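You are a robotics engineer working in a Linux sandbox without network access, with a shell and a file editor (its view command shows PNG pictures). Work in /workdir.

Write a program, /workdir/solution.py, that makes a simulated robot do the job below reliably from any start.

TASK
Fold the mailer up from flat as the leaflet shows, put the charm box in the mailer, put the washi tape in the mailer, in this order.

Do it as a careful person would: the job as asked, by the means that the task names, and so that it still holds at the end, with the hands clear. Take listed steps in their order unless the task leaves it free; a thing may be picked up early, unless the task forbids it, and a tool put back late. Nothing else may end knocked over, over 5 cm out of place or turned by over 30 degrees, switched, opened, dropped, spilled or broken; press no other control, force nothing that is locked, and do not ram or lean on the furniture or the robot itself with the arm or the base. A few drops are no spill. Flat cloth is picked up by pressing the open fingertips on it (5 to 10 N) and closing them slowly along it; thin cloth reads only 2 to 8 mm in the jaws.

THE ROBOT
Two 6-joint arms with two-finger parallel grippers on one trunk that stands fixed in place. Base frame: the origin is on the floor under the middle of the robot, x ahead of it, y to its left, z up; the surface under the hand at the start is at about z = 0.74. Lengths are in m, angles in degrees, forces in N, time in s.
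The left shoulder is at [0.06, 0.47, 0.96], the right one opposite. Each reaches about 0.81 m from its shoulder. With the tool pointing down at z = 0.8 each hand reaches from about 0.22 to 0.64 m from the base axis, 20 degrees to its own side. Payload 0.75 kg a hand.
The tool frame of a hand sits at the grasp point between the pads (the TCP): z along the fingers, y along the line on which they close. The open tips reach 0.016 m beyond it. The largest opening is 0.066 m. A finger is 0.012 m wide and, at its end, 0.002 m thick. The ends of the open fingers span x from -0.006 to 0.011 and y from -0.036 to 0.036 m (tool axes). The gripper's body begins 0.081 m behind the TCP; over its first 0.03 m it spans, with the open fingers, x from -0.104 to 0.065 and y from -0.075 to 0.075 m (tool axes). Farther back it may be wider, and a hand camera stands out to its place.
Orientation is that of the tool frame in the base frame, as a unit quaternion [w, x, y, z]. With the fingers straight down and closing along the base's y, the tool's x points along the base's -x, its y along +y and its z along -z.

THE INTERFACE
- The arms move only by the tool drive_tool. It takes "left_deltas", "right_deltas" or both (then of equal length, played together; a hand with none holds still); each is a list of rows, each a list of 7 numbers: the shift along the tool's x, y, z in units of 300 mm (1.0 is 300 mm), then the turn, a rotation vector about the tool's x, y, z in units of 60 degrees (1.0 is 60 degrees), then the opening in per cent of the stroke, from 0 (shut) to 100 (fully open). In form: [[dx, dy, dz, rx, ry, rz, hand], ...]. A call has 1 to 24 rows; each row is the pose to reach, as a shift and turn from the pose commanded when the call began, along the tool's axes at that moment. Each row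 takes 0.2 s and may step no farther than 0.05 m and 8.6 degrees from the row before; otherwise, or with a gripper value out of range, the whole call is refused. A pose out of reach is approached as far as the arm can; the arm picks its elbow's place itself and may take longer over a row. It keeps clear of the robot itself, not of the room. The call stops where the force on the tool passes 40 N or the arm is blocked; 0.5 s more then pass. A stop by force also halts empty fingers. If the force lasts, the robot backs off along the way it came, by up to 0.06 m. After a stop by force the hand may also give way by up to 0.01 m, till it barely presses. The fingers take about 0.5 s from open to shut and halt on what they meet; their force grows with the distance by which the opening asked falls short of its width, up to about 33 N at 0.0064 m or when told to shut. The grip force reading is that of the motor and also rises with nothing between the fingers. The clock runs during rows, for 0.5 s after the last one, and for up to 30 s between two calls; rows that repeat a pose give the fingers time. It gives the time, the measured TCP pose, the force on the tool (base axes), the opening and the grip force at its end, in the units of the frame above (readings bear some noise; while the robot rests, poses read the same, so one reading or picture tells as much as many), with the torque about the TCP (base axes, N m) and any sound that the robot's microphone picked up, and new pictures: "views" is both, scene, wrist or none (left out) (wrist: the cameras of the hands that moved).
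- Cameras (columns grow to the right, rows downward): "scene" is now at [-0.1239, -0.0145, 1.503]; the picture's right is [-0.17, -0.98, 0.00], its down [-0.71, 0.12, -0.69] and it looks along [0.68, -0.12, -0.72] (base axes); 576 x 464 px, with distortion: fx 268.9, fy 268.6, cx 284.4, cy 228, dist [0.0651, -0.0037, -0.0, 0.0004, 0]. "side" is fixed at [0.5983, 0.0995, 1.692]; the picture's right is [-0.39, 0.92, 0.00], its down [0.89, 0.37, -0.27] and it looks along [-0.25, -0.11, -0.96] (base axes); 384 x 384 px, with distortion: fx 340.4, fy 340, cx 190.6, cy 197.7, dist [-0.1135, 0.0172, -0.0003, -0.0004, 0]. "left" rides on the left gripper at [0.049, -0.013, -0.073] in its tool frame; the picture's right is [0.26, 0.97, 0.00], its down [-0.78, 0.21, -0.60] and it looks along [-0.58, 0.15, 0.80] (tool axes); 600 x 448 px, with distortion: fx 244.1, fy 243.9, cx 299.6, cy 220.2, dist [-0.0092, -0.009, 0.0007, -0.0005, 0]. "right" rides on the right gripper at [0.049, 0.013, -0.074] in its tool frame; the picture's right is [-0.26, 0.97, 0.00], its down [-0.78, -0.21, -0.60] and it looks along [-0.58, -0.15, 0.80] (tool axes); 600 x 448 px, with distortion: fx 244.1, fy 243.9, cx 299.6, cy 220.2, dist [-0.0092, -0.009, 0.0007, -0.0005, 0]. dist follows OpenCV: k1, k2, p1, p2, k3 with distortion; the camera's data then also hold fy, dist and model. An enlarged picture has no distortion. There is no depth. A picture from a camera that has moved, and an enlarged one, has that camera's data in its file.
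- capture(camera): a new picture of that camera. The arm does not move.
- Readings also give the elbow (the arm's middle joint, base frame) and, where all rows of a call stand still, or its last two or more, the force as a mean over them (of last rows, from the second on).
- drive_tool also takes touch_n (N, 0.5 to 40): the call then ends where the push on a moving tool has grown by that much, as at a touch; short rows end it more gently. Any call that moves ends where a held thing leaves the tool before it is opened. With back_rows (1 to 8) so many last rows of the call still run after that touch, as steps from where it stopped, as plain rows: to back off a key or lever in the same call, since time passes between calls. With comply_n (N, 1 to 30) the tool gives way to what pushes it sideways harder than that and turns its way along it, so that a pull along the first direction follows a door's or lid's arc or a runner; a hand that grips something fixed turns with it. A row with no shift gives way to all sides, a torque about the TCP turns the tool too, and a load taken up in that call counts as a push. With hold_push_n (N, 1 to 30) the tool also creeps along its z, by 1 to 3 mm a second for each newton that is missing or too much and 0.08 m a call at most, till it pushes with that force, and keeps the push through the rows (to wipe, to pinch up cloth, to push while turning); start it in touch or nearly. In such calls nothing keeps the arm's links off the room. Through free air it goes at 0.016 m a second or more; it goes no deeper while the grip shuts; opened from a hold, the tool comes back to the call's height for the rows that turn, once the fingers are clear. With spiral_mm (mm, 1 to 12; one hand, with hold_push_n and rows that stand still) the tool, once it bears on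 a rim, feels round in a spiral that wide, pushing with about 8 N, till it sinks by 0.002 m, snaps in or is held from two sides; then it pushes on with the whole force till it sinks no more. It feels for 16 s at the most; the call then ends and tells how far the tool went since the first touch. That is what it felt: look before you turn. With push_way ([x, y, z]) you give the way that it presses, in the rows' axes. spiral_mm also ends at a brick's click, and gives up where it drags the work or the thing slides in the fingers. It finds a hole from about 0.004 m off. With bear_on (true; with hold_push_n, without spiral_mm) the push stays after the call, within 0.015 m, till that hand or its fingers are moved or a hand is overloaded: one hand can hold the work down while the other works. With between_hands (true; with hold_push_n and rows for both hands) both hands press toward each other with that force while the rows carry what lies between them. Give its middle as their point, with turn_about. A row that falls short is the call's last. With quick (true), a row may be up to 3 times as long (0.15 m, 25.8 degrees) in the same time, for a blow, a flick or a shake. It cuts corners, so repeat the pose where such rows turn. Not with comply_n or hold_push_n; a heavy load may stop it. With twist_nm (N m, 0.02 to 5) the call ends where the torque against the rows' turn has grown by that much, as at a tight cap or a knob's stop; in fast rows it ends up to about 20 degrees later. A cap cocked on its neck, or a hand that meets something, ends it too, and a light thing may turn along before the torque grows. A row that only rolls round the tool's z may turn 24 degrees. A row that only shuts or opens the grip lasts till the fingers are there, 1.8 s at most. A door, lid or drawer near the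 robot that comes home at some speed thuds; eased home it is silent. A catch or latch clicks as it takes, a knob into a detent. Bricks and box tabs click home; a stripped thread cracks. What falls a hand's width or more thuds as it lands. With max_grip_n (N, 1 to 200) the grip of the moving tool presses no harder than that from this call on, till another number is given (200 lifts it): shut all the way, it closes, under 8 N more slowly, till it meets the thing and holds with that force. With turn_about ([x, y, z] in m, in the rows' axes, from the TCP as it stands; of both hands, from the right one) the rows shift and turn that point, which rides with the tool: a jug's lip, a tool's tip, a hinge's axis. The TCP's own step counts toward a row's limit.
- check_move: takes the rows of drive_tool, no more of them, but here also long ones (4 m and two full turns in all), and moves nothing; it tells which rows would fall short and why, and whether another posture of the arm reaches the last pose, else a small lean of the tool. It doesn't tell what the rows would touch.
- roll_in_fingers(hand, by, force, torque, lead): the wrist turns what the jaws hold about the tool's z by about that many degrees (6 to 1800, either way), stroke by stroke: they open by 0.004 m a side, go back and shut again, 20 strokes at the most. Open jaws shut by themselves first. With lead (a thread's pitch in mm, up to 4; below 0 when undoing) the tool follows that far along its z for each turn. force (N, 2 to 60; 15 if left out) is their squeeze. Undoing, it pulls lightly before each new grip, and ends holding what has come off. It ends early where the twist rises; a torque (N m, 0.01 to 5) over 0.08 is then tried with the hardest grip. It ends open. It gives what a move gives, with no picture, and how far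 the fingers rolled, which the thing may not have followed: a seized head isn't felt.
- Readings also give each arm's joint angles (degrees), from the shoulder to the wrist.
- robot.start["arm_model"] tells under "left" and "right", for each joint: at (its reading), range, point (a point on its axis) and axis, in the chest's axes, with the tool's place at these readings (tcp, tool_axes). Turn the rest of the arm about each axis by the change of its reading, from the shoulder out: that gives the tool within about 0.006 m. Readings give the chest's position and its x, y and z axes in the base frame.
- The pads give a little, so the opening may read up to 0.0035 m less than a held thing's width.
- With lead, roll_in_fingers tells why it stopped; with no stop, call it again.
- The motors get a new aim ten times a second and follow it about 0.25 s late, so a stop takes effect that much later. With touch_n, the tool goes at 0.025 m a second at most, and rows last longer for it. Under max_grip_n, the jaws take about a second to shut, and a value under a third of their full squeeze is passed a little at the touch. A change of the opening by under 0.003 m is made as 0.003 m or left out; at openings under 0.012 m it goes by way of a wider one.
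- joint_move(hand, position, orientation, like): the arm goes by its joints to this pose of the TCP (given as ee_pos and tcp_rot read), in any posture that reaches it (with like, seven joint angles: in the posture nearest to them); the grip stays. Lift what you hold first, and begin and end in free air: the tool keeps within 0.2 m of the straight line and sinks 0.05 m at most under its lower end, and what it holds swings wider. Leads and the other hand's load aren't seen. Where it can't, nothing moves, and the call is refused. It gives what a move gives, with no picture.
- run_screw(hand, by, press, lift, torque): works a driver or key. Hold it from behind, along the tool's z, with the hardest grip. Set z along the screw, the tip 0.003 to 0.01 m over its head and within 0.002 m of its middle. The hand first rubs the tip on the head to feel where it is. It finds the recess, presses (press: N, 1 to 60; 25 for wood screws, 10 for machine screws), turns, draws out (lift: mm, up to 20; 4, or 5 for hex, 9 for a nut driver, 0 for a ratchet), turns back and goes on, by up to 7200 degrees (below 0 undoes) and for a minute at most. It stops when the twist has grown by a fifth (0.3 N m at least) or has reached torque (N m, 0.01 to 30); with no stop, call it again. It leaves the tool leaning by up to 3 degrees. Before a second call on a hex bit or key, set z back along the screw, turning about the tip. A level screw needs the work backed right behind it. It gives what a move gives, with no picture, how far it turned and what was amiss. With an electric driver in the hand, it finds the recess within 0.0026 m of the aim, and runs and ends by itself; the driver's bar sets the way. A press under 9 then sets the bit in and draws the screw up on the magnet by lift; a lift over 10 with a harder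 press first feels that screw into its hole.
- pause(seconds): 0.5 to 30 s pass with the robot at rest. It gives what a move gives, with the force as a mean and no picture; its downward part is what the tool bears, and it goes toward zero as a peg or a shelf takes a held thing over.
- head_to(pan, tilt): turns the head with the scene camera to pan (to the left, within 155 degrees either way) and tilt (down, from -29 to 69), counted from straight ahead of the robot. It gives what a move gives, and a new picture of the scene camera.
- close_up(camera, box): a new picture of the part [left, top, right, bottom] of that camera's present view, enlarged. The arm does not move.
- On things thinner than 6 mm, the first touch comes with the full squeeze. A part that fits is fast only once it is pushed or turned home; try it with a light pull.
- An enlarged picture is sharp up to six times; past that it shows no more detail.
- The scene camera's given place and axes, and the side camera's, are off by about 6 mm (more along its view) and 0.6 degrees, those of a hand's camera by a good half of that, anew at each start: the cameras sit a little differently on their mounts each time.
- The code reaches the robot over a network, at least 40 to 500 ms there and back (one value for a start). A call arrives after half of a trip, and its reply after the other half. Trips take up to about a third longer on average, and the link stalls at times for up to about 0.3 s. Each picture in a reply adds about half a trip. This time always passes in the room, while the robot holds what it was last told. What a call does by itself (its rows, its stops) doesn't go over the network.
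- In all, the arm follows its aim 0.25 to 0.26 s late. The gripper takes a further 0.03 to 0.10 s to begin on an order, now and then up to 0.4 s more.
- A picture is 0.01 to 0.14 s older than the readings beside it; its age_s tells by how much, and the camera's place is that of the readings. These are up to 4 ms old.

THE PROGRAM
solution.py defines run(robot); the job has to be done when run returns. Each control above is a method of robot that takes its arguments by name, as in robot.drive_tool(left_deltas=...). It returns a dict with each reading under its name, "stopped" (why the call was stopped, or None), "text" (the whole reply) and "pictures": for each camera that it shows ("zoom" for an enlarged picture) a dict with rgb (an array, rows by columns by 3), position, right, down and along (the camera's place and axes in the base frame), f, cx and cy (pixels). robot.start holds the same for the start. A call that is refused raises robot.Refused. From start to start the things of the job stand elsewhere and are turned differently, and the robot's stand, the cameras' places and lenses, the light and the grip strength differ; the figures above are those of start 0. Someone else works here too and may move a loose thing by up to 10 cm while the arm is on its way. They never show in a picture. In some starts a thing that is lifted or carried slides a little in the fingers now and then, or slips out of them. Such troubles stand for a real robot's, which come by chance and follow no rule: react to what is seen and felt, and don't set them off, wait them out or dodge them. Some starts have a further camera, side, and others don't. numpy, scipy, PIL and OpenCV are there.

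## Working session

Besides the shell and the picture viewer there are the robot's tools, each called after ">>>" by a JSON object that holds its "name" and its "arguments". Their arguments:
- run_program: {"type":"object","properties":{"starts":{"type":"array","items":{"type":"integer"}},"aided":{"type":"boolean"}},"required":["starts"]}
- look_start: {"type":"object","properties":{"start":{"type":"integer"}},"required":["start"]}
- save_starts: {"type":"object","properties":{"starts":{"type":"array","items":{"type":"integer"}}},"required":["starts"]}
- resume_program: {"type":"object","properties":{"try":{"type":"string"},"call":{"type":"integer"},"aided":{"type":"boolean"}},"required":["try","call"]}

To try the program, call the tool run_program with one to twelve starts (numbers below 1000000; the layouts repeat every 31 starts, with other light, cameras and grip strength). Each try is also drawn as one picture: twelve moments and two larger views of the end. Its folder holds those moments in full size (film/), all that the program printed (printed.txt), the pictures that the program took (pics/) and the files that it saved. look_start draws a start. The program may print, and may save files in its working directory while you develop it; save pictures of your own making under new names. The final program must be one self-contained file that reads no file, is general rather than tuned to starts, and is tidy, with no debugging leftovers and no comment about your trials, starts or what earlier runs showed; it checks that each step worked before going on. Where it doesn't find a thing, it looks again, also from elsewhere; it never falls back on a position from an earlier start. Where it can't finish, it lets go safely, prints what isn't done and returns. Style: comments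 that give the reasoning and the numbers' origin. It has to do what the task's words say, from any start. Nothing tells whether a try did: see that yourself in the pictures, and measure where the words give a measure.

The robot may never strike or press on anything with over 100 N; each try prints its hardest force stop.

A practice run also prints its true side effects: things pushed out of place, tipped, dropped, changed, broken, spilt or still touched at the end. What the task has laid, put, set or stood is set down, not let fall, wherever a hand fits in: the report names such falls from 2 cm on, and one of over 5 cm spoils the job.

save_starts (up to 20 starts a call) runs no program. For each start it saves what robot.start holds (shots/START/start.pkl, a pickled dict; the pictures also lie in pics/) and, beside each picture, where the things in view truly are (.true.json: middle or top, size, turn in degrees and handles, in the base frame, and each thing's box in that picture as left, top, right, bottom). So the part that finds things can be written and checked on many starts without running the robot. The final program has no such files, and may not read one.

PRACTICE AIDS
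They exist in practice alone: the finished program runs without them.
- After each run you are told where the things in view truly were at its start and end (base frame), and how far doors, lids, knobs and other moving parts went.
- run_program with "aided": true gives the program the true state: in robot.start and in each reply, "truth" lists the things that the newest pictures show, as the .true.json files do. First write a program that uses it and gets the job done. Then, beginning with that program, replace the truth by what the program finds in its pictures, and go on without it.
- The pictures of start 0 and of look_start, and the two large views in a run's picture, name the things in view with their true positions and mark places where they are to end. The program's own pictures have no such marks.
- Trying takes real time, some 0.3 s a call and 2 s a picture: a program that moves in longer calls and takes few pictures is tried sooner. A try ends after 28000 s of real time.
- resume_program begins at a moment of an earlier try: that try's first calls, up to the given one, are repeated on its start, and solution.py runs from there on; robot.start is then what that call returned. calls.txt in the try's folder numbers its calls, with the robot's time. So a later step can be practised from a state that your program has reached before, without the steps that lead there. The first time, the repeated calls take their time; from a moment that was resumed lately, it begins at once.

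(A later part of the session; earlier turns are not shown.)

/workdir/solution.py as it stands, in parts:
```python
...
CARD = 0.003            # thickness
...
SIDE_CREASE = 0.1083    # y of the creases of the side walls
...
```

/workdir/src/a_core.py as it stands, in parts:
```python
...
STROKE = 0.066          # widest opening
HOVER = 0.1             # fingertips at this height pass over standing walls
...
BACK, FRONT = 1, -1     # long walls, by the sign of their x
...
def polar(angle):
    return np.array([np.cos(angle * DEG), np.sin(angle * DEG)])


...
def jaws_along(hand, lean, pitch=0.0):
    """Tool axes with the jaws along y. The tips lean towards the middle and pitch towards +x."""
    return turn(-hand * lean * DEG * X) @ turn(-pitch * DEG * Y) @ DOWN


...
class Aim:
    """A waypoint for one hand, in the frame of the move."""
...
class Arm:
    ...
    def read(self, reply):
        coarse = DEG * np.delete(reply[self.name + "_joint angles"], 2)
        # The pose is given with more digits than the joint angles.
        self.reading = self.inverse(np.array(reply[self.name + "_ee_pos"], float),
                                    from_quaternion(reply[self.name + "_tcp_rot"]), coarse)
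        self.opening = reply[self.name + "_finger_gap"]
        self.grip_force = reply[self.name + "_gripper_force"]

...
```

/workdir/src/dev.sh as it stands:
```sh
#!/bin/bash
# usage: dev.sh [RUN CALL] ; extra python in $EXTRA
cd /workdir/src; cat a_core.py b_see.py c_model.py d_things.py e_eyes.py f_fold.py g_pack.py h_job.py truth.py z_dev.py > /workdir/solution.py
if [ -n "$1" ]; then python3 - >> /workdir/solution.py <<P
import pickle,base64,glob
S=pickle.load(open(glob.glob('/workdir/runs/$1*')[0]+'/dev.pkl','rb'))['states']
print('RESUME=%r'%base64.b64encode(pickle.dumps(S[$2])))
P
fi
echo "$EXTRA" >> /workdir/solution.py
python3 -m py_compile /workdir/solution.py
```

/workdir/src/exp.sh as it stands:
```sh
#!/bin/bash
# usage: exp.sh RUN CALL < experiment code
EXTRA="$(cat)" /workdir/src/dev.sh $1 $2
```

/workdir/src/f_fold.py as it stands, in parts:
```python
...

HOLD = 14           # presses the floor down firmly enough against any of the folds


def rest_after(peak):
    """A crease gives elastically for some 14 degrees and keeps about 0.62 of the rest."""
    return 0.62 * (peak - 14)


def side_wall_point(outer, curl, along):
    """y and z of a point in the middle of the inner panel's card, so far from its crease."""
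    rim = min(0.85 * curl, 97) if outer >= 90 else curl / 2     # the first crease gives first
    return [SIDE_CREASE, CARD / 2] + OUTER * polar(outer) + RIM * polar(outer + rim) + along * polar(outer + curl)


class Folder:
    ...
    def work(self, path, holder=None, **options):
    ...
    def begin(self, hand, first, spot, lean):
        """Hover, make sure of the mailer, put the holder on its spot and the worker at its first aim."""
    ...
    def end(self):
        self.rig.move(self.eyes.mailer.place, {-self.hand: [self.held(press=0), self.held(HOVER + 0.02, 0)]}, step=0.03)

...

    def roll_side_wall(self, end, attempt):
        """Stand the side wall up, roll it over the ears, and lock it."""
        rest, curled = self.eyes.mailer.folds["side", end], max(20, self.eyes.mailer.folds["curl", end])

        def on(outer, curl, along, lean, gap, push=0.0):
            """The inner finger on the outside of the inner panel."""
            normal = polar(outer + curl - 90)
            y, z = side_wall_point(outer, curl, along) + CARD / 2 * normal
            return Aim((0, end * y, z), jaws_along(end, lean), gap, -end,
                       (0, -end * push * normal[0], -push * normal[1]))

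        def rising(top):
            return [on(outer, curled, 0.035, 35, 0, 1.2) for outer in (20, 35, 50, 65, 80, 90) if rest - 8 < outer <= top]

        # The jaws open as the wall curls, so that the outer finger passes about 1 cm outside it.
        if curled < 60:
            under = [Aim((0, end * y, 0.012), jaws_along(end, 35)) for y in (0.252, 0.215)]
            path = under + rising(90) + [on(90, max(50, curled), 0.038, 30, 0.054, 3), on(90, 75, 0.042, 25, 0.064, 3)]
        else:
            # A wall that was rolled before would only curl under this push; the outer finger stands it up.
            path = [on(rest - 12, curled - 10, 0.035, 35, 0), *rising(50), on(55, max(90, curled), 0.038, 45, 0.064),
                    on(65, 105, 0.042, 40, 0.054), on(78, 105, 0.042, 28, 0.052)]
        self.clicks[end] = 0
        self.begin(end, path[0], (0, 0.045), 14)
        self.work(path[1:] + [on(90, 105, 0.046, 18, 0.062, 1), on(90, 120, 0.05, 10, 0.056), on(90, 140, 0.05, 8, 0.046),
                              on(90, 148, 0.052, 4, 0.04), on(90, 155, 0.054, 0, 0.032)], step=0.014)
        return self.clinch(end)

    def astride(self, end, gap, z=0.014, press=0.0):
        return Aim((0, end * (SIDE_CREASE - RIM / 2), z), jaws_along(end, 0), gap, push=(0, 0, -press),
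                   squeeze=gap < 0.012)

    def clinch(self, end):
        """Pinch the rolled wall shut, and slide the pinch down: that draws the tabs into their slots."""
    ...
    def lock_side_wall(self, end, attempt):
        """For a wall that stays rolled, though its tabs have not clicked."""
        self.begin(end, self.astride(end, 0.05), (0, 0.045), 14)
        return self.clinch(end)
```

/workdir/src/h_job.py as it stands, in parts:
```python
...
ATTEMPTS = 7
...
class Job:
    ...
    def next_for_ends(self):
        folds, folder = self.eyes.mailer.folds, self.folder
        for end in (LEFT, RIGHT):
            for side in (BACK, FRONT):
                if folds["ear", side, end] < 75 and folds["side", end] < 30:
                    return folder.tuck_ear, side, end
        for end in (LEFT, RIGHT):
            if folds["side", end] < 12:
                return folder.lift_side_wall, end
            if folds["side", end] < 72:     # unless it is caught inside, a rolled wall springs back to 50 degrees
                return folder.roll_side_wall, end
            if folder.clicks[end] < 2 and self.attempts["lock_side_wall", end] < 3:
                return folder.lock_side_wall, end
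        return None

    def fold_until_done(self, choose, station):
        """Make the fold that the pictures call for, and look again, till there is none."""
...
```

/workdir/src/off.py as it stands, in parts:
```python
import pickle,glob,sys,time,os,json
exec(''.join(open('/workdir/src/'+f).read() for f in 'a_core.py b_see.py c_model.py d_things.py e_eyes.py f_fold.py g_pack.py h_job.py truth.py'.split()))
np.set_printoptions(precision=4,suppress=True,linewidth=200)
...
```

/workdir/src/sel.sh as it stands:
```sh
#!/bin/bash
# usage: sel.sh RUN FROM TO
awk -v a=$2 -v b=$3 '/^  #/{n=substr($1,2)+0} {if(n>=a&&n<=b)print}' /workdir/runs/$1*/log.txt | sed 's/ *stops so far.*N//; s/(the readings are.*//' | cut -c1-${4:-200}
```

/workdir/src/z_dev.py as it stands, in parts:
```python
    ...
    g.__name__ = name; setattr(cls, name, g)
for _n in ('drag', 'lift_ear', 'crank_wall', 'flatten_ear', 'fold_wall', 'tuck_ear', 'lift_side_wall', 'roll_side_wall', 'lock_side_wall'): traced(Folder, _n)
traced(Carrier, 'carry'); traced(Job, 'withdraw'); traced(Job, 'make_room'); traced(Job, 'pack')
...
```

```bash
cd /workdir/src; python3 - <<'P'
s=open('f_fold.py').read()
a=s.index('    def roll_side_wall'); b=s.index('    def astride')
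s=s[:a]+'''    def stand_side_wall(self, end, attempt):
        """For a wall that lies curled up after a failed roll: once stood up, it springs back only half way."""
        def behind(outer):
            y, z = [SIDE_CREASE, CARD / 2] + 0.05 * polar(outer) + 0.004 * polar(outer - 90)
            return Aim((0, end * y, z), jaws_along(end, 45))

        self.begin(end, replace(behind(0), tip=(0, end * 0.2, 0.005)), (0, 0.045), 14)
        self.work([behind(outer) for outer in (10, 25, 45, 65, 80, 92, 65, 40)]
                  + [replace(behind(0), tip=(0, end * 0.19, z)) for z in (0.04, HOVER + 0.02)], step=0.015)
        self.end()
        return [{("side", end): rest_after(90)}]

    def roll_side_wall(self, end, attempt):
        """Stand the side wall up, roll it over the ears, and lock it."""
        rest, curled = self.eyes.mailer.folds["side", end], max(20, self.eyes.mailer.folds["curl", end])

        def on(outer, curl, along, lean, gap, push=0.0):
            """The inner finger on the outside of the inner panel."""
            normal = polar(outer + curl - 90)
            y, z = side_wall_point(outer, curl, along) + CARD / 2 * normal
            return Aim((0, end * y, z), jaws_along(end, lean), gap, -end,
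                       (0, -end * push * normal[0], -push * normal[1]))

        if curled < CURLED:
            # The jaws open as the wall curls, so that the outer finger passes about 1 cm outside it.
            path = [Aim((0, end * y, 0.012), jaws_along(end, 35)) for y in (0.252, 0.215)]
            path += [on(outer, curled, 0.035, 35, 0, 1.2) for outer in (20, 35, 50, 65, 80, 90) if outer > rest - 8]
            path += [on(90, max(50, curled), 0.038, 30, 0.054, 3), on(90, 75, 0.042, 25, 0.064, 3),
                     on(90, 100, 0.046, 18, 0.064, 1)]
        else:
            # A push on the inner panel would only curl it more, so the outer finger stands the wall up.
            path = [on(rest, curl, 0.04, lean, STROKE) for curl, lean in ((curled - 20, 35), (max(curled, 85), 40), (110, 45))]
            path += [on(outer, 108, 0.042, min(45, 102 - outer), 0.05) for outer in (rest + 3, 70, 80, 90)]
        self.clicks[end] = 0
        self.begin(end, path[0], (0, 0.045), 14)
        self.work(path[1:] + [on(90, 120, 0.05, 10, 0.056), on(90, 140, 0.05, 8, 0.046), on(90, 148, 0.052, 4, 0.04),
                              on(90, 155, 0.054, 0, 0.032)], step=0.014)
        return self.clinch(end)

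'''+s[b:]
s=s.replace("self.begin(end, self.astride(end, 0.05), (0, 0.045), 14)","self.begin(end, self.astride(end, STROKE), (0, 0.045), 14)")
s=s.replace("against any of the folds\n","against any of the folds\nCURLED = 60         # a side wall curled by more than this has been rolled before\n")
open('f_fold.py','w').write(s)
s=open('h_job.py').read()
s=s.replace('''            if folds["side", end] < 12:
''','''            if folds["side", end] < 38 and folds["curl", end] >= CURLED:
                return folder.stand_side_wall, end
            if folds["side", end] < 12:
''')
open('h_job.py','w').write(s)
s=open('z_dev.py').read()
s=s.replace("'lift_side_wall', 'roll","'lift_side_wall', 'stand_side_wall', 'roll")
open('z_dev.py','w').write(s)
P
./exp.sh 059_start5 315 <<'E'
def experiment(job):
    job.make_room=lambda:None
    job.attempts.clear()
    global ATTEMPTS; ATTEMPTS=2
    job.fold_until_done(job.next_for_ends, job.stations[FRONT])
E
cat /workdir/runs/059_start5/calls.txt | sed -n '278,284p' | cut -c1-100
```

```text
278 712.4 s drive_tool
279 716.8 s drive_tool
280 717.4 s close_up
281 718.9 s head_to
282 723.2 s drive_tool
283 723.5 s close_up
284 724.0 s close_up
```

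>>> {"name": "resume_program", "arguments": {"try": "059_start5", "call": 315, "aided": true}}

```text
start 5: the program ran to its end; ended at 834 s after 17 calls; force stops 0; side effects: none; picture: runs/060_start5/film.png
truly, at the start (base frame, m): mailer middle [0.423, 0.023, 0.741], turned -113.0 degrees; charm box middle [0.454, 0.321, 0.753], turned -153.0 degrees; mailer inside top [0.427, 0.022, 0.743], turned -113.0 degrees; washi tape middle [0.354, -0.337, 0.75], turned -90.0 degrees; mailer left front ear middle [0.388, 0.186, 0.741], turned to 0.0 degrees (shut 90.0, open 0.0); mailer left wall top middle [0.492, 0.184, 0.741], turned to 0.0 degrees (shut 90.0, open 0.0); mailer left outer wall middle [0.479, 0.152, 0.741], turned to 0.0 degrees (shut 90.0, open 0.0); mailer left inner wall middle [0.506, 0.216, 0.741], turned to 0.0 degrees (shut 90.0, open 0.0); mailer front wall middle [0.333, 0.062, 0.741], turned to 0.0 degrees (shut 90.0, open 0.0); mailer right inner wall middle [0.34, -0.169, 0.741], turned to 0.0 degrees (shut 90.0, open 0.0); mailer right wall top middle [0.354, -0.137, 0.741], turned to 0.0 degrees (shut 90.0, open 0.0); mailer right outer wall middle [0.368, -0.105, 0.741], turned to 0.0 degrees (shut 90.0, open 0.0); mailer right front ear middle [0.281, -0.062, 0.741], turned to 0.0 degrees (shut 90.0, open 0.0); mailer left back ear middle [0.565, 0.109, 0.741], turned to 0.0 degrees (shut 90.0, open 0.0); mailer right back ear middle [0.459, -0.139, 0.741], turned to 0.0 degrees (shut 90.0, open 0.0); mailer back wall middle [0.513, -0.015, 0.741], turned to 0.0 degrees (shut 90.0, open 0.0)
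truly, at the end (base frame, m): mailer middle [0.45, -0.007, 0.741], turned -96.0 degrees; charm box middle [0.425, 0.394, 0.753], turned -153.0 degrees; mailer inside top [0.454, -0.008, 0.743], turned -96.0 degrees; washi tape middle [0.354, -0.337, 0.75], turned -90.0 degrees; mailer right inner wall middle [0.434, -0.144, 0.807], turned to 33.0 degrees (shut 90.0, open 0.0); mailer right wall top middle [0.432, -0.166, 0.781], turned to 65.4 degrees (shut 90.0, open 0.0); mailer left wall top middle [0.461, 0.097, 0.805], turned to 80.3 degrees (shut 90.0, open 0.0); mailer right outer wall middle [0.434, -0.141, 0.76], turned to 34.7 degrees (shut 90.0, open 0.0); mailer left outer wall middle [0.462, 0.101, 0.773], turned to 89.6 degrees (shut 90.0, open 0.0); mailer left inner wall middle [0.461, 0.094, 0.775], turned to 99.0 degrees (shut 90.0, open 0.0); mailer right front ear middle [0.401, -0.106, 0.773], turned to 91.9 degrees (shut 90.0, open 0.0); mailer right back ear middle [0.475, -0.115, 0.773], turned to 92.1 degrees (shut 90.0, open 0.0); mailer left front ear middle [0.424, 0.102, 0.773], turned to 89.6 degrees (shut 90.0, open 0.0); mailer left back ear middle [0.499, 0.093, 0.773], turned to 89.6 degrees (shut 90.0, open 0.0); sequin pot middle [0.58, -0.33, 0.759], turned -90.0 degrees; mailer front wall middle [0.383, 0.0, 0.773], turned to 88.2 degrees (shut 90.0, open 0.0)
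truly, parts that move: mailer left front ear turns from 90 (shut) to 0 (open) degrees: 0 at the start, 0 to 89.6 on the way, 89.6 at the end; mailer left wall top turns from 90 (shut) to 0 (open) degrees: 0 at the start, 0 to 80.3 on the way, 80.3 at the end; mailer left outer wall turns from 90 (shut) to 0 (open) degrees: 0 at the start, 0 to 89.6 on the way, 89.6 at the end; mailer left inner wall turns from 90 (shut) to 0 (open) degrees: 0 at the start, 0 to 99 on the way, 99 at the end; mailer front wall turns from 90 (shut) to 0 (open) degrees: 0 at the start, 0 to 88.2 on the way, 88.2 at the end; mailer right inner wall turns from 90 (shut) to 0 (open) degrees: 0 at the start, 0 to 53.8 on the way, 33 at the end; mailer right wall top turns from 90 (shut) to 0 (open) degrees: 0 at the start, 0 to 114.6 on the way, 65.4 at the end; mailer right outer wall turns from 90 (shut) to 0 (open) degrees: 0 at the start, 0 to 50.3 on the way, 34.7 at the end
~~~~~~~~~^^^^^^^^^^
  File "solution.py", line 1657, in experiment
    job.fold_until_done(job.next_for_ends, job.stations[FRONT])
    ~~~~~~~~~~~~~~~~~~~^^^^^^^^^^^^^^^^^^^^^^^^^^^^^^^^^^^^^^^^
  File "solution.py", line 1479, in fold_until_done
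    outcomes = self.attempt(fold, *arguments, self.count(fold.__name__, *arguments))
                                              ~~~~~~~~~~^^^^^^^^^^^^^^^^^^^^^^^^^^^
  File "solution.py", line 1386, in count
    raise GiveUp(f"{ATTEMPTS} attempts to {name.replace('_', ' ')} have failed")
<run_path>.GiveUp: 2 attempts to stand side wall have failed
```

```bash
cd /workdir/src; ./sel.sh 060_start5 300 400 200 | grep -v '^ conf\|^ find'
```

```text
  #317 t=788 2r L(0 202 141) e(0 2 1) g65.5/0.0 F4 R(1 -201 141) e(1 -1 1) g65.9/0.0 F6  nan 88 | 90 92 90 92 | 90 14 179 99 rim 80/66 @449,-8,-7 
 LOOK #318 (451.4 -11.4 -7.7) wrong 0.000 cpu 0.9 err(2.4 -3.1 -0.8)
     est    90   87 |  83   91   96   89 |  92   12  185  102
     true  nan   88 |  90   92   90   92 |  90   14  179   99
stand_side_wall [-1, 0] after #318 t=787.5
  #319 t=793 17r L(0 46 110) e(0 1 -0) g0.0/25.4 F9 R(-2 -199 107) e(-2 1 -3) g0.0/25.7 F2  88 88 | 90 92 90 92 | 90 14 179 99 rim 80/66 @449,-8,-7 
  #321 t=797 11r L(-1 46 3) e(-1 1 0) g0.0/26.0 F20 R(2 -199 5) e(2 1 -0) g0.0/25.7 F4  88 88 | 90 92 90 92 | 90 14 179 99 rim 80/66 @449,-8,-7 
  #322 t=802 23r R(2 -191 120) e(2 -1 0) g0.0/25.8 F3  88 88 | 90 92 90 92 | 90 34 179 98 rim 80/66 @450,-7,-7 
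  #323 t=805 8r L(0 46 120) e(0 1 -0) g0.0/25.5 F3  88 88 | 90 92 90 92 | 90 34 179 98 rim 80/66 @449,-7,-7 
  #324 t=809 18r L(-1 200 140) e(-1 -0 -0) g65.9/0.1 F6 R(2 -199 142) e(2 1 2) g65.9/0.1 F2  nan 88 | 90 92 90 92 | 90 34 179 98 rim 80/66 @449,-7,-7 
 LOOK #325 (451.8 -11.0 -7.3) wrong 0.000 cpu 2.8 err(2.5 -4.3 -0.7)
     est    90   87 |  82   91   96   91 |  92   33  185  101
     true  nan   88 |  90   92   90   92 |  90   34  179   98
stand_side_wall [-1, 1] after #325 t=809.4
  #326 t=817 18r L(2 46 110) e(2 1 0) g0.0/23.0 F8 R(-5 -200 108) e(-5 -0 -2) g0.0/26.4 F1  88 88 | 90 92 90 92 | 90 34 179 98 rim 80/66 @449,-7,-7 
  #328 t=821 11r L(-2 45 3) e(-2 0 -0) g0.0/23.1 F21 R(2 -201 3) e(2 -1 -2) g0.0/25.5 F3  88 88 | 90 92 90 92 | 90 34 179 98 rim 80/66 @449,-7,-7 
  #329 t=826 23r R(2 -190 120) e(2 0 0) g0.0/25.6 F4  88 88 | 90 92 90 92 | 90 35 179 98 rim 80/65 @449,-7,-7 
  #330 t=829 8r L(-0 43 118) e(-0 -2 -2) g0.0/22.5 F3  88 88 | 90 92 90 92 | 90 35 179 98 rim 80/65 @450,-7,-7 
  #331 t=833 18r L(-0 201 141) e(-0 1 1) g65.9/0.0 F8 R(2 -200 141) e(2 -0 1) g65.5/0.1 F2  nan 88 | 90 92 90 92 | 90 35 179 98 rim 80/65 @450,-7,-7 
 LOOK #332 (452.2 -10.6 -7.2) wrong 0.000 cpu 2.8 err(2.4 -3.2 -0.6)
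     est    90   87 |  83   90   96   90 |  92   33  185  101
     true  nan   88 |  90   92   90   92 |  90   35  179   98
Traceback (most recent call last):
  File "solution.py", line 1645, in run
    try: experiment(Job(TAP)) if 'experiment' in globals() else _run(TAP)
         ~~~~~~~~~~^^^^^^^^^^
  File "solution.py", line 1657, in experiment
    job.fold_until_done(job.next_for_ends, job.stations[FRONT])
    ~~~~~~~~~~~~~~~~~~~^^^^^^^^^^^^^^^^^^^^^^^^^^^^^^^^^^^^^^^^
  File "solution.py", line 1479, in fold_until_done
    outcomes = self.attempt(fold, *arguments, self.count(fold.__name__, *arguments))
                                              ~~~~~~~~~~^^^^^^^^^^^^^^^^^^^^^^^^^^^
  File "solution.py", line 1386, in count
    raise GiveUp(f"{ATTEMPTS} attempts to {name.replace('_', ' ')} have failed")
<run_path>.GiveUp: 2 attempts to stand side wall have failed

END #332 t=833.0
```

```bash
cd /workdir/src; python3 - <<'P'
s=open('f_fold.py').read()
a=s.index('    def stand_side_wall'); b=s.index('    def astride')
s=s[:a]+'''    def roll_side_wall(self, end, attempt):
        """Stand the side wall up, roll it over the ears, and lock it."""
        rest, curled = self.eyes.mailer.folds["side", end], max(20, self.eyes.mailer.folds["curl", end])

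        def on(outer, curl, along, lean, gap, push=0.0):
            """The inner finger on the outside of the inner panel."""
            normal = polar(outer + curl - 90)
            y, z = side_wall_point(outer, curl, along) + CARD / 2 * normal
            return Aim((0, end * y, z), jaws_along(end, lean), gap, -end,
                       (0, -end * push * normal[0], -push * normal[1]))

        def behind(outer, lean=45, gap=0.0):
            """The outer finger on the outside of the outer panel."""
            y, z = [SIDE_CREASE, CARD / 2] + 0.052 * polar(outer) + 0.003 * polar(outer - 90)
            return Aim((0, end * y, z), jaws_along(end, lean), gap, end)

        under = [Aim((0, end * y, 0.012), jaws_along(end, 35)) for y in (0.252, 0.215)]
        if curled < CURLED:
            # The jaws open as the wall curls, so that the outer finger passes about 1 cm outside it.
            path = [on(outer, curled, 0.035, 35, 0, 1.2) for outer in (20, 35, 50, 65, 80, 90) if outer > rest - 8]
            path += [on(90, 50, 0.038, 30, 0.054, 3), on(90, 75, 0.042, 25, 0.064, 3), on(90, 100, 0.046, 18, 0.064, 1)]
        else:
            # A push on the inner panel would only curl it more. So the wall is stood up by its outer
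            # panel, and then the inner finger opens over its top.
            path = [*map(behind, (10, 25, 45, 70)), behind(70, 50, 0.058), behind(80, 35, 0.058), on(90, 100, 0.046, 18, 0.058)]
        self.clicks[end] = 0
        self.begin(end, under[0], (0, 0.045), 14)
        self.work(under + path + [on(90, 120, 0.05, 10, 0.056), on(90, 140, 0.05, 8, 0.046), on(90, 148, 0.052, 4, 0.04),
                                  on(90, 155, 0.054, 0, 0.032)], step=0.014)
        return self.clinch(end)

'''+s[b:]
s=s.replace("CURLED = 60  ","CURLED = 45  ")
open('f_fold.py','w').write(s)
s=open('h_job.py').read()
s=s.replace('''            if folds["side", end] < 38 and folds["curl", end] >= CURLED:
                return folder.stand_side_wall, end
            if folds["side", end] < 12:
''','''            if folds["side", end] < 12 and folds["curl", end] < CURLED:
''')
open('h_job.py','w').write(s)
s=open('z_dev.py').read()
s=s.replace("'stand_side_wall', ","")
open('z_dev.py','w').write(s)
P
cat > x_ends.py <<'E'
def experiment(job):
    job.make_room=lambda:None
    job.attempts.clear()
    global ATTEMPTS; ATTEMPTS=2
    try: job.fold_until_done(job.next_for_ends, job.stations[FRONT])
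    except GiveUp as e: print(e)
E
./exp.sh 059_start5 315 < x_ends.py
```

```text
(no output)
```

>>> {"name": "resume_program", "arguments": {"try": "059_start5", "call": 315, "aided": true}}

```text
start 5: the program ran to its end; ended at 824 s after 17 calls; force stops 0; side effects: none; picture: runs/061_start5/film.png
truly, at the start (base frame, m): mailer middle [0.423, 0.023, 0.741], turned -113.0 degrees; charm box middle [0.454, 0.321, 0.753], turned -153.0 degrees; mailer inside top [0.427, 0.022, 0.743], turned -113.0 degrees; washi tape middle [0.354, -0.337, 0.75], turned -90.0 degrees; mailer left front ear middle [0.388, 0.186, 0.741], turned to 0.0 degrees (shut 90.0, open 0.0); mailer left wall top middle [0.492, 0.184, 0.741], turned to 0.0 degrees (shut 90.0, open 0.0); mailer left outer wall middle [0.479, 0.152, 0.741], turned to 0.0 degrees (shut 90.0, open 0.0); mailer left inner wall middle [0.506, 0.216, 0.741], turned to 0.0 degrees (shut 90.0, open 0.0); mailer front wall middle [0.333, 0.062, 0.741], turned to 0.0 degrees (shut 90.0, open 0.0); mailer right inner wall middle [0.34, -0.169, 0.741], turned to 0.0 degrees (shut 90.0, open 0.0); mailer right wall top middle [0.354, -0.137, 0.741], turned to 0.0 degrees (shut 90.0, open 0.0); mailer right outer wall middle [0.368, -0.105, 0.741], turned to 0.0 degrees (shut 90.0, open 0.0); mailer right front ear middle [0.281, -0.062, 0.741], turned to 0.0 degrees (shut 90.0, open 0.0); mailer left back ear middle [0.565, 0.109, 0.741], turned to 0.0 degrees (shut 90.0, open 0.0); mailer right back ear middle [0.459, -0.139, 0.741], turned to 0.0 degrees (shut 90.0, open 0.0); mailer back wall middle [0.513, -0.015, 0.741], turned to 0.0 degrees (shut 90.0, open 0.0)
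truly, at the end (base frame, m): mailer middle [0.451, -0.006, 0.741], turned -96.0 degrees; charm box middle [0.425, 0.394, 0.753], turned -153.0 degrees; mailer inside top [0.455, -0.007, 0.743], turned -96.0 degrees; washi tape middle [0.354, -0.337, 0.75], turned -90.0 degrees; mailer right wall top middle [0.439, -0.111, 0.805], turned to 81.7 degrees (shut 90.0, open 0.0); mailer left wall top middle [0.462, 0.098, 0.805], turned to 80.3 degrees (shut 90.0, open 0.0); mailer right outer wall middle [0.438, -0.114, 0.773], turned to 89.6 degrees (shut 90.0, open 0.0); mailer left outer wall middle [0.463, 0.101, 0.773], turned to 89.6 degrees (shut 90.0, open 0.0); mailer right inner wall middle [0.439, -0.107, 0.774], turned to 97.6 degrees (shut 90.0, open 0.0); mailer left inner wall middle [0.462, 0.094, 0.775], turned to 99.0 degrees (shut 90.0, open 0.0); mailer right front ear middle [0.402, -0.107, 0.772], turned to 89.6 degrees (shut 90.0, open 0.0); mailer left front ear middle [0.426, 0.102, 0.772], turned to 89.6 degrees (shut 90.0, open 0.0); mailer left back ear middle [0.499, 0.094, 0.772], turned to 89.6 degrees (shut 90.0, open 0.0); mailer right back ear middle [0.476, -0.115, 0.772], turned to 89.6 degrees (shut 90.0, open 0.0); mailer front wall middle [0.384, 0.001, 0.773], turned to 89.1 degrees (shut 90.0, open 0.0); sequin pot middle [0.58, -0.33, 0.759], turned -90.0 degrees
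truly, parts that move: mailer left front ear turns from 90 (shut) to 0 (open) degrees: 0 at the start, 0 to 89.6 on the way, 89.6 at the end; mailer left wall top turns from 90 (shut) to 0 (open) degrees: 0 at the start, 0 to 80.3 on the way, 80.3 at the end; mailer left outer wall turns from 90 (shut) to 0 (open) degrees: 0 at the start, 0 to 89.6 on the way, 89.6 at the end; mailer left inner wall turns from 90 (shut) to 0 (open) degrees: 0 at the start, 0 to 99 on the way, 99 at the end; mailer front wall turns from 90 (shut) to 0 (open) degrees: 0 at the start, 0 to 89.1 on the way, 89.1 at the end; mailer right inner wall turns from 90 (shut) to 0 (open) degrees: 0 at the start, 0 to 109.3 on the way, 97.6 at the end; mailer right wall top turns from 90 (shut) to 0 (open) degrees: 0 at the start, 0 to 98 on the way, 81.7 at the end; mailer right outer wall turns from 90 (shut) to 0 (open) degrees: 0 at the start, 0 to 90 on the way, 89.6 at the end
```

```bash
cd /workdir/src; ./sel.sh 061_start5 300 400 200 | grep -v '^ conf\|^ find'
```

```text
  #317 t=788 2r L(0 202 141) e(0 2 1) g65.5/0.0 F4 R(1 -201 141) e(1 -1 1) g65.9/0.0 F6  nan 88 | 90 92 90 92 | 90 14 179 99 rim 80/66 @449,-8,-7 
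 LOOK #318 (451.4 -11.4 -7.7) wrong 0.000 cpu 0.9 err(2.4 -3.1 -0.8)
     est    90   87 |  83   90   96   89 |  92   13  185  101
     true  nan   88 |  90   92   90   92 |  90   14  179   99
roll_side_wall [-1, 0] after #318 t=787.5
  #319 t=793 17r L(0 47 110) e(0 2 0) g0.0/25.4 F9 R(-3 -250 107) e(-3 2 -3) g0.0/25.7 F2  88 88 | 90 92 90 92 | 90 14 179 99 rim 80/66 @449,-8,-7 
  #321 t=797 11r L(-0 45 3) e(-0 0 0) g0.0/26.0 F20 R(3 -253 12) e(3 -1 -0) g0.0/25.7 F4  88 88 | 90 92 90 92 | 90 14 179 99 rim 80/66 @449,-8,-7 
  #322 t=802 24r R(5 -86 51) e(5 7 36) g58.0/0.6 F8  88 88 | 90 92 90 92 | 90 86 179 103 rim 80/69 @450,-7,-7 
  #323 t=805 6r R(5 -95 19) e(5 -2 3) g33.1/0.9 F7  88 88 | 90 90 90 90 | 90 89 179 153 rim 80/98 @450,-6,-7 
  #324 t=807 6r R(5 -105 21) e(5 0 7) g8.3/32.7 F5  88 88 | 90 90 90 90 | 90 90 179 180 rim 80/71 @450,-6,-6 
  #325 t=809 5r R(5 -105 21) e(5 0 7) g8.6/14.7 F10  88 88 | 90 90 90 90 | 90 90 179 180 rim 80/72 @450,-6,-6 
  #326 t=810 4r R(5 -105 21) e(5 0 7) g8.6/15.1 F15  88 88 | 90 90 90 90 | 90 90 179 180 rim 80/75 @450,-6,-6 
  #327 t=812 4r R(5 -105 20) e(5 0 6) g8.6/14.8 F20  89 89 | 90 90 90 90 | 90 90 179 180 rim 80/81 @450,-6,-6  heard: click, click
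  #328 t=814 5r R(5 -105 20) e(5 -0 6) g8.6/14.7 F3  89 89 | 90 90 90 90 | 90 90 179 180 rim 80/82 @450,-6,-6 
  #329 t=816 9r R(4 -107 122) e(4 -2 2) g65.5/0.0 F3  89 89 | 90 90 90 90 | 90 90 179 179 rim 80/82 @450,-6,-6 
  #330 t=819 8r L(1 46 118) e(1 1 -2) g0.0/25.4 F2  89 89 | 90 90 90 90 | 90 90 179 179 rim 80/82 @451,-6,-7 
  #331 t=823 18r L(0 198 141) e(0 -2 1) g65.9/0.1 F7 R(-2 -198 141) e(-2 2 1) g65.5/0.0 F5  nan 89 | 90 90 90 90 | 90 90 179 179 rim 80/82 @451,-6,-7 
 LOOK #332 (453.0 -11.4 -7.1) wrong 0.000 cpu 4.6 err(2.2 -5.0 -0.5)
     est    91   88 |  83   89   96   89 |  91   89  184  180
     true  nan   89 |  90   90   90   90 |  90   90  179  179
END #332 t=823.4
```

```bash
cd /workdir/src; ./exp.sh 058_start5 212 < x_ends.py
```

```text
(no output)
```

>>> {"name": "resume_program", "arguments": {"try": "058_start5", "call": 212, "aided": true}}

```text
start 5: the program ran to its end; ended at 652 s after 49 calls; force stops 0; side effects: none; picture: runs/062_start5/film.png
truly, at the start (base frame, m): mailer middle [0.423, 0.023, 0.741], turned -113.0 degrees; charm box middle [0.454, 0.321, 0.753], turned -153.0 degrees; mailer inside top [0.427, 0.022, 0.743], turned -113.0 degrees; washi tape middle [0.354, -0.337, 0.75], turned -90.0 degrees; mailer left front ear middle [0.388, 0.186, 0.741], turned to 0.0 degrees (shut 90.0, open 0.0); mailer left wall top middle [0.492, 0.184, 0.741], turned to 0.0 degrees (shut 90.0, open 0.0); mailer left outer wall middle [0.479, 0.152, 0.741], turned to 0.0 degrees (shut 90.0, open 0.0); mailer left inner wall middle [0.506, 0.216, 0.741], turned to 0.0 degrees (shut 90.0, open 0.0); mailer front wall middle [0.333, 0.062, 0.741], turned to 0.0 degrees (shut 90.0, open 0.0); mailer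 right inner wall middle [0.34, -0.169, 0.741], turned to 0.0 degrees (shut 90.0, open 0.0); mailer right wall top middle [0.354, -0.137, 0.741], turned to 0.0 degrees (shut 90.0, open 0.0); mailer right outer wall middle [0.368, -0.105, 0.741], turned to 0.0 degrees (shut 90.0, open 0.0); mailer right front ear middle [0.281, -0.062, 0.741], turned to 0.0 degrees (shut 90.0, open 0.0); mailer left back ear middle [0.565, 0.109, 0.741], turned to 0.0 degrees (shut 90.0, open 0.0); mailer right back ear middle [0.459, -0.139, 0.741], turned to 0.0 degrees (shut 90.0, open 0.0); mailer back wall middle [0.513, -0.015, 0.741], turned to 0.0 degrees (shut 90.0, open 0.0)
truly, at the end (base frame, m): mailer middle [0.461, 0.009, 0.741], turned -97.0 degrees; charm box middle [0.425, 0.394, 0.753], turned -153.0 degrees; mailer inside top [0.465, 0.008, 0.743], turned -97.0 degrees; washi tape middle [0.354, -0.337, 0.75], turned -90.0 degrees; mailer right wall top middle [0.449, -0.096, 0.805], turned to 80.0 degrees (shut 90.0, open 0.0); mailer left wall top middle [0.473, 0.113, 0.805], turned to 80.5 degrees (shut 90.0, open 0.0); mailer right outer wall middle [0.448, -0.099, 0.773], turned to 89.6 degrees (shut 90.0, open 0.0); mailer left outer wall middle [0.474, 0.116, 0.773], turned to 89.6 degrees (shut 90.0, open 0.0); mailer right inner wall middle [0.449, -0.092, 0.775], turned to 99.3 degrees (shut 90.0, open 0.0); mailer left inner wall middle [0.473, 0.109, 0.775], turned to 98.8 degrees (shut 90.0, open 0.0); mailer right front ear middle [0.412, -0.091, 0.772], turned to 89.6 degrees (shut 90.0, open 0.0); mailer left front ear middle [0.436, 0.117, 0.772], turned to 89.6 degrees (shut 90.0, open 0.0); mailer right back ear middle [0.486, -0.1, 0.772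], turned to 89.6 degrees (shut 90.0, open 0.0); mailer left back ear middle [0.51, 0.109, 0.772], turned to 89.6 degrees (shut 90.0, open 0.0); mailer front wall middle [0.395, 0.017, 0.773], turned to 89.1 degrees (shut 90.0, open 0.0); sequin pot middle [0.58, -0.33, 0.759], turned -90.0 degrees
truly, parts that move: mailer left front ear turns from 90 (shut) to 0 (open) degrees: 0 at the start, -77.6 to 172 on the way, 89.6 at the end; mailer left wall top turns from 90 (shut) to 0 (open) degrees: 0 at the start, 0 to 98.9 on the way, 80.5 at the end; mailer left outer wall turns from 90 (shut) to 0 (open) degrees: 0 at the start, -0.1 to 90.4 on the way, 89.6 at the end; mailer left inner wall turns from 90 (shut) to 0 (open) degrees: 0 at the start, -0.1 to 110.2 on the way, 98.8 at the end; mailer front wall turns from 90 (shut) to 0 (open) degrees: 0 at the start, 0 to 161.2 on the way, 89.1 at the end; mailer right inner wall turns from 90 (shut) to 0 (open) degrees: 0 at the start, 0 to 110.6 on the way, 99.3 at the end; mailer right wall top turns from 90 (shut) to 0 (open) degrees: 0 at the start, 0 to 99 on the way, 80 at the end; mailer right outer wall turns from 90 (shut) to 0 (open) degrees: 0 at the start, -0.1 to 90.1 on the way, 89.6 at the end
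```

```bash
cd /workdir/src; ./sel.sh 062_start5 200 400 170 | grep -v '^ conf\|^ find\|^     est\|^ LOOK\|g0.0/2[0-9.]* F[0-9]* R\|1[789]r L'; ./exp.sh 058_start5 280 < x_ends.py
```

```text
  #214 t=530 2r L(0 200 141) e(0 0 1) g64.1/0.0 F6 R(-0 -200 140) e(-0 0 0) g65.9/0.1 F6  nan 87 | 92 92 93 92 | 16 0 15 0 rim 14/0 @460,8,-7 
     true  nan   87 |  92   92   93   92 |  16    0   15    0
roll_side_wall [1, 0] after #215 t=530.0
  #219 t=545 24r L(0 93 66) e(0 -1 51) g64.1/0.6 F7  84 87 | 92 92 93 92 | 88 0 76 0 rim 64/0 @460,8,-7 
  #220 t=547 8r L(2 92 21) e(2 -1 6) g32.0/1.2 F10  86 87 | 92 92 92 92 | 90 0 152 0 rim 99/0 @461,8,-7 
  #221 t=550 6r L(3 103 23) e(3 -2 9) g8.3/26.9 F4  86 87 | 90 92 90 92 | 90 0 180 0 rim 70/0 @461,7,-7 
  #222 t=552 5r L(3 103 23) e(3 -2 9) g8.6/13.9 F11  86 87 | 90 92 90 92 | 90 0 180 0 rim 70/0 @461,7,-7 
  #223 t=553 4r L(3 103 23) e(3 -2 9) g8.6/14.3 F16  86 87 | 90 92 90 92 | 90 0 180 0 rim 73/0 @461,7,-7 
  #224 t=555 4r L(3 103 22) e(3 -1 8) g8.6/14.3 F22  87 87 | 90 92 90 92 | 90 0 180 0 rim 81/0 @461,7,-7  heard: click, click
  #225 t=557 5r L(3 103 22) e(3 -2 8) g8.6/14.3 F4  87 87 | 90 92 90 92 | 90 0 180 0 rim 81/0 @461,7,-7 
  #226 t=560 9r L(1 105 119) e(1 0 -1) g65.5/0.1 F3  88 88 | 90 92 90 92 | 90 0 179 0 rim 80/0 @461,7,-7 
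  #227 t=562 8r R(-0 -45 119) e(-0 -0 -1) g0.0/23.3 F2  88 88 | 90 92 90 92 | 90 0 179 0 rim 80/0 @461,7,-7 
     true  nan   88 |  90   92   90   92 |  90    0  179    0
lift_side_wall [-1, 0] after #229 t=566.5
  #238 t=596 8r L(-0 44 119) e(-0 -1 -1) g0.0/25.0 F3  88 88 | 90 92 90 92 | 90 16 179 13 rim 80/12 @461,8,-7 
     true  nan   88 |  90   92   90   92 |  90   16  179   13
roll_side_wall [-1, 0] after #240 t=600.0
  #244 t=617 24r R(1 -92 65) e(1 1 50) g64.4/0.6 F6  88 88 | 90 92 90 92 | 90 89 179 78 rim 80/65 @461,8,-7 
  #245 t=620 8r R(6 -95 20) e(6 -1 5) g31.3/1.7 F9  88 88 | 90 92 90 92 | 90 90 179 153 rim 80/99 @461,9,-7 
  #246 t=622 6r R(6 -105 23) e(6 0 9) g8.3/23.9 F6  88 88 | 90 90 90 90 | 90 90 179 180 rim 80/69 @461,9,-7 
  #247 t=623 5r R(6 -105 22) e(6 0 8) g8.3/23.8 F11  88 88 | 90 90 90 90 | 90 90 179 180 rim 80/70 @461,9,-7 
  #248 t=625 4r R(6 -105 22) e(6 0 8) g8.3/24.0 F15  88 88 | 90 90 90 90 | 90 90 179 180 rim 80/70 @461,9,-7 
  #249 t=626 4r R(6 -105 22) e(6 0 8) g8.3/23.9 F21  88 88 | 90 90 90 90 | 90 90 179 180 rim 80/70 @461,9,-7 
  #250 t=628 4r R(6 -105 22) e(6 0 8) g8.3/24.5 F24  88 88 | 90 90 90 90 | 90 90 179 180 rim 80/72 @461,9,-7 
  #251 t=630 7r R(6 -105 22) e(6 -0 8) g8.3/24.5 F2  88 88 | 90 90 90 90 | 90 90 179 180 rim 80/73 @461,9,-7 
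  #252 t=632 3r R(6 -105 22) e(6 -0 8) g14.4/0.1 F5  88 88 | 90 90 90 90 | 90 90 179 179 rim 80/74 @461,9,-7 
  #253 t=634 5r R(6 -105 22) e(6 -0 8) g8.3/33.0 F5  88 88 | 90 90 90 90 | 90 90 179 180 rim 80/75 @461,9,-7 
  #254 t=636 5r R(6 -105 22) e(6 -0 8) g8.6/14.5 F14  88 88 | 90 90 90 90 | 90 90 179 180 rim 80/75 @461,9,-7 
  #255 t=637 4r R(6 -105 22) e(6 -0 8) g8.6/15.1 F16  88 88 | 90 90 90 90 | 90 90 179 180 rim 80/76 @461,9,-7 
  #256 t=639 4r R(6 -105 21) e(6 -0 7) g8.6/14.6 F20  88 88 | 90 90 90 90 | 90 90 179 180 rim 80/80 @461,9,-7  heard: click, click
  #257 t=641 5r R(6 -105 21) e(6 -0 7) g8.6/14.8 F3  89 89 | 90 90 90 90 | 90 90 179 180 rim 80/80 @461,9,-7 
  #258 t=644 9r R(4 -109 120) e(4 -4 0) g65.9/0.2 F3  89 89 | 90 90 90 90 | 90 90 179 179 rim 80/80 @461,9,-7 
  #259 t=647 8r L(1 45 120) e(1 -0 0) g0.0/24.8 F3  89 89 | 90 90 90 90 | 90 90 179 179 rim 80/80 @461,9,-7 
     true  nan   89 |  90   90   90   90 |  90   90  179  179
END #261 t=651.1
```

>>> {"name": "resume_program", "arguments": {"try": "058_start5", "call": 280, "aided": true}}

```text
start 5: the program ran to its end; ended at 757 s after 17 calls; force stops 0; side effects: none; picture: runs/063_start5/film.png
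truly, at the start (base frame, m): mailer middle [0.423, 0.023, 0.741], turned -113.0 degrees; charm box middle [0.454, 0.321, 0.753], turned -153.0 degrees; mailer inside top [0.427, 0.022, 0.743], turned -113.0 degrees; washi tape middle [0.354, -0.337, 0.75], turned -90.0 degrees; mailer left front ear middle [0.388, 0.186, 0.741], turned to 0.0 degrees (shut 90.0, open 0.0); mailer left wall top middle [0.492, 0.184, 0.741], turned to 0.0 degrees (shut 90.0, open 0.0); mailer left outer wall middle [0.479, 0.152, 0.741], turned to 0.0 degrees (shut 90.0, open 0.0); mailer left inner wall middle [0.506, 0.216, 0.741], turned to 0.0 degrees (shut 90.0, open 0.0); mailer front wall middle [0.333, 0.062, 0.741], turned to 0.0 degrees (shut 90.0, open 0.0); mailer right inner wall middle [0.34, -0.169, 0.741], turned to 0.0 degrees (shut 90.0, open 0.0); mailer right wall top middle [0.354, -0.137, 0.741], turned to 0.0 degrees (shut 90.0, open 0.0); mailer right outer wall middle [0.368, -0.105, 0.741], turned to 0.0 degrees (shut 90.0, open 0.0); mailer right front ear middle [0.281, -0.062, 0.741], turned to 0.0 degrees (shut 90.0, open 0.0); mailer left back ear middle [0.565, 0.109, 0.741], turned to 0.0 degrees (shut 90.0, open 0.0); mailer right back ear middle [0.459, -0.139, 0.741], turned to 0.0 degrees (shut 90.0, open 0.0); mailer back wall middle [0.513, -0.015, 0.741], turned to 0.0 degrees (shut 90.0, open 0.0)
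truly, at the end (base frame, m): mailer middle [0.452, -0.001, 0.741], turned -97.0 degrees; charm box middle [0.425, 0.394, 0.753], turned -153.0 degrees; mailer inside top [0.456, -0.002, 0.743], turned -97.0 degrees; washi tape middle [0.354, -0.337, 0.75], turned -90.0 degrees; mailer right wall top middle [0.439, -0.106, 0.805], turned to 80.9 degrees (shut 90.0, open 0.0); mailer left wall top middle [0.464, 0.103, 0.805], turned to 80.3 degrees (shut 90.0, open 0.0); mailer right outer wall middle [0.439, -0.109, 0.773], turned to 89.6 degrees (shut 90.0, open 0.0); mailer left outer wall middle [0.465, 0.106, 0.773], turned to 89.6 degrees (shut 90.0, open 0.0); mailer right inner wall middle [0.44, -0.102, 0.775], turned to 98.3 degrees (shut 90.0, open 0.0); mailer right front ear middle [0.403, -0.101, 0.772], turned to 89.6 degrees (shut 90.0, open 0.0); mailer left inner wall middle [0.464, 0.099, 0.775], turned to 99.0 degrees (shut 90.0, open 0.0); mailer right back ear middle [0.476, -0.11, 0.772], turned to 89.6 degrees (shut 90.0, open 0.0); mailer left front ear middle [0.428, 0.108, 0.772], turned to 89.6 degrees (shut 90.0, open 0.0); mailer left back ear middle [0.501, 0.099, 0.772], turned to 89.6 degrees (shut 90.0, open 0.0); mailer front wall middle [0.385, 0.007, 0.773], turned to 89.2 degrees (shut 90.0, open 0.0); mailer back wall middle [0.518, -0.009, 0.773], turned to 89.2 degrees (shut 90.0, open 0.0)
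truly, parts that move: mailer left front ear turns from 90 (shut) to 0 (open) degrees: 0 at the start, 0 to 89.6 on the way, 89.6 at the end; mailer left wall top turns from 90 (shut) to 0 (open) degrees: 0 at the start, 0 to 80.3 on the way, 80.3 at the end; mailer left outer wall turns from 90 (shut) to 0 (open) degrees: 0 at the start, 0 to 89.6 on the way, 89.6 at the end; mailer left inner wall turns from 90 (shut) to 0 (open) degrees: 0 at the start, 0 to 99 on the way, 99 at the end; mailer front wall turns from 90 (shut) to 0 (open) degrees: 0 at the start, 0 to 89.2 on the way, 89.2 at the end; mailer right inner wall turns from 90 (shut) to 0 (open) degrees: 0 at the start, 0 to 108.5 on the way, 98.3 at the end; mailer right wall top turns from 90 (shut) to 0 (open) degrees: 0 at the start, 0 to 99.3 on the way, 80.9 at the end; mailer right outer wall turns from 90 (shut) to 0 (open) degrees: 0 at the start, 0 to 90.4 on the way, 89.6 at the end
```

```bash
cd /workdir/src; ./sel.sh 063_start5 200 400 170 | grep -v '^ conf\|^ find\|^     est\|^ LOOK\|g0.0/2[0-9.]* F[0-9]* R\|1[789]r L'
```

```text
  #282 t=720 2r L(-1 199 139) e(-1 -1 -1) g65.9/0.0 F6 R(-2 -199 140) e(-2 1 -0) g65.5/0.0 F6  nan 88 | 90 89 90 89 | 90 50 179 90 rim 80/58 @451,-3,-7 
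     true  nan   88 |  90   89   90   89 |  90   50  179   90
roll_side_wall [-1, 0] after #283 t=720.2
  #287 t=735 24r R(3 -85 51) e(3 8 36) g58.3/0.2 F8  88 88 | 90 90 90 90 | 90 89 179 100 rim 80/66 @451,-3,-7 
  #288 t=737 6r R(5 -97 20) e(5 -3 4) g30.2/2.2 F11  88 88 | 90 90 90 90 | 90 90 179 154 rim 80/99 @452,-2,-7 
  #289 t=739 6r R(6 -106 21) e(6 -1 7) g8.3/32.9 F7  88 88 | 90 90 90 90 | 90 90 179 180 rim 80/72 @452,-1,-7 
  #290 t=741 5r R(6 -106 21) e(6 -1 7) g8.6/14.4 F8  88 88 | 90 90 90 90 | 90 90 179 180 rim 80/72 @452,-1,-7 
  #291 t=743 4r R(6 -106 21) e(6 -1 7) g8.6/14.9 F14  88 88 | 90 90 90 90 | 90 90 179 180 rim 80/73 @452,-1,-7 
  #292 t=744 4r R(6 -106 20) e(6 -1 6) g8.6/14.7 F20  89 89 | 90 90 90 90 | 90 90 179 180 rim 80/81 @452,-1,-7  heard: click, click
  #293 t=746 5r R(5 -106 20) e(5 -1 6) g8.6/14.8 F1  89 89 | 90 90 90 90 | 90 90 179 180 rim 80/81 @452,-1,-7 
  #294 t=750 9r R(4 -109 120) e(4 -4 -0) g65.9/0.1 F3  89 89 | 90 90 90 90 | 90 90 179 179 rim 80/81 @452,-1,-7 
  #295 t=752 8r L(-1 44 120) e(-1 -1 0) g0.0/24.6 F3  89 89 | 90 90 90 90 | 90 90 179 179 rim 80/81 @452,-1,-7 
     true   89   89 |  90   90   90   90 |  90   90  179  179
END #297 t=756.5
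```

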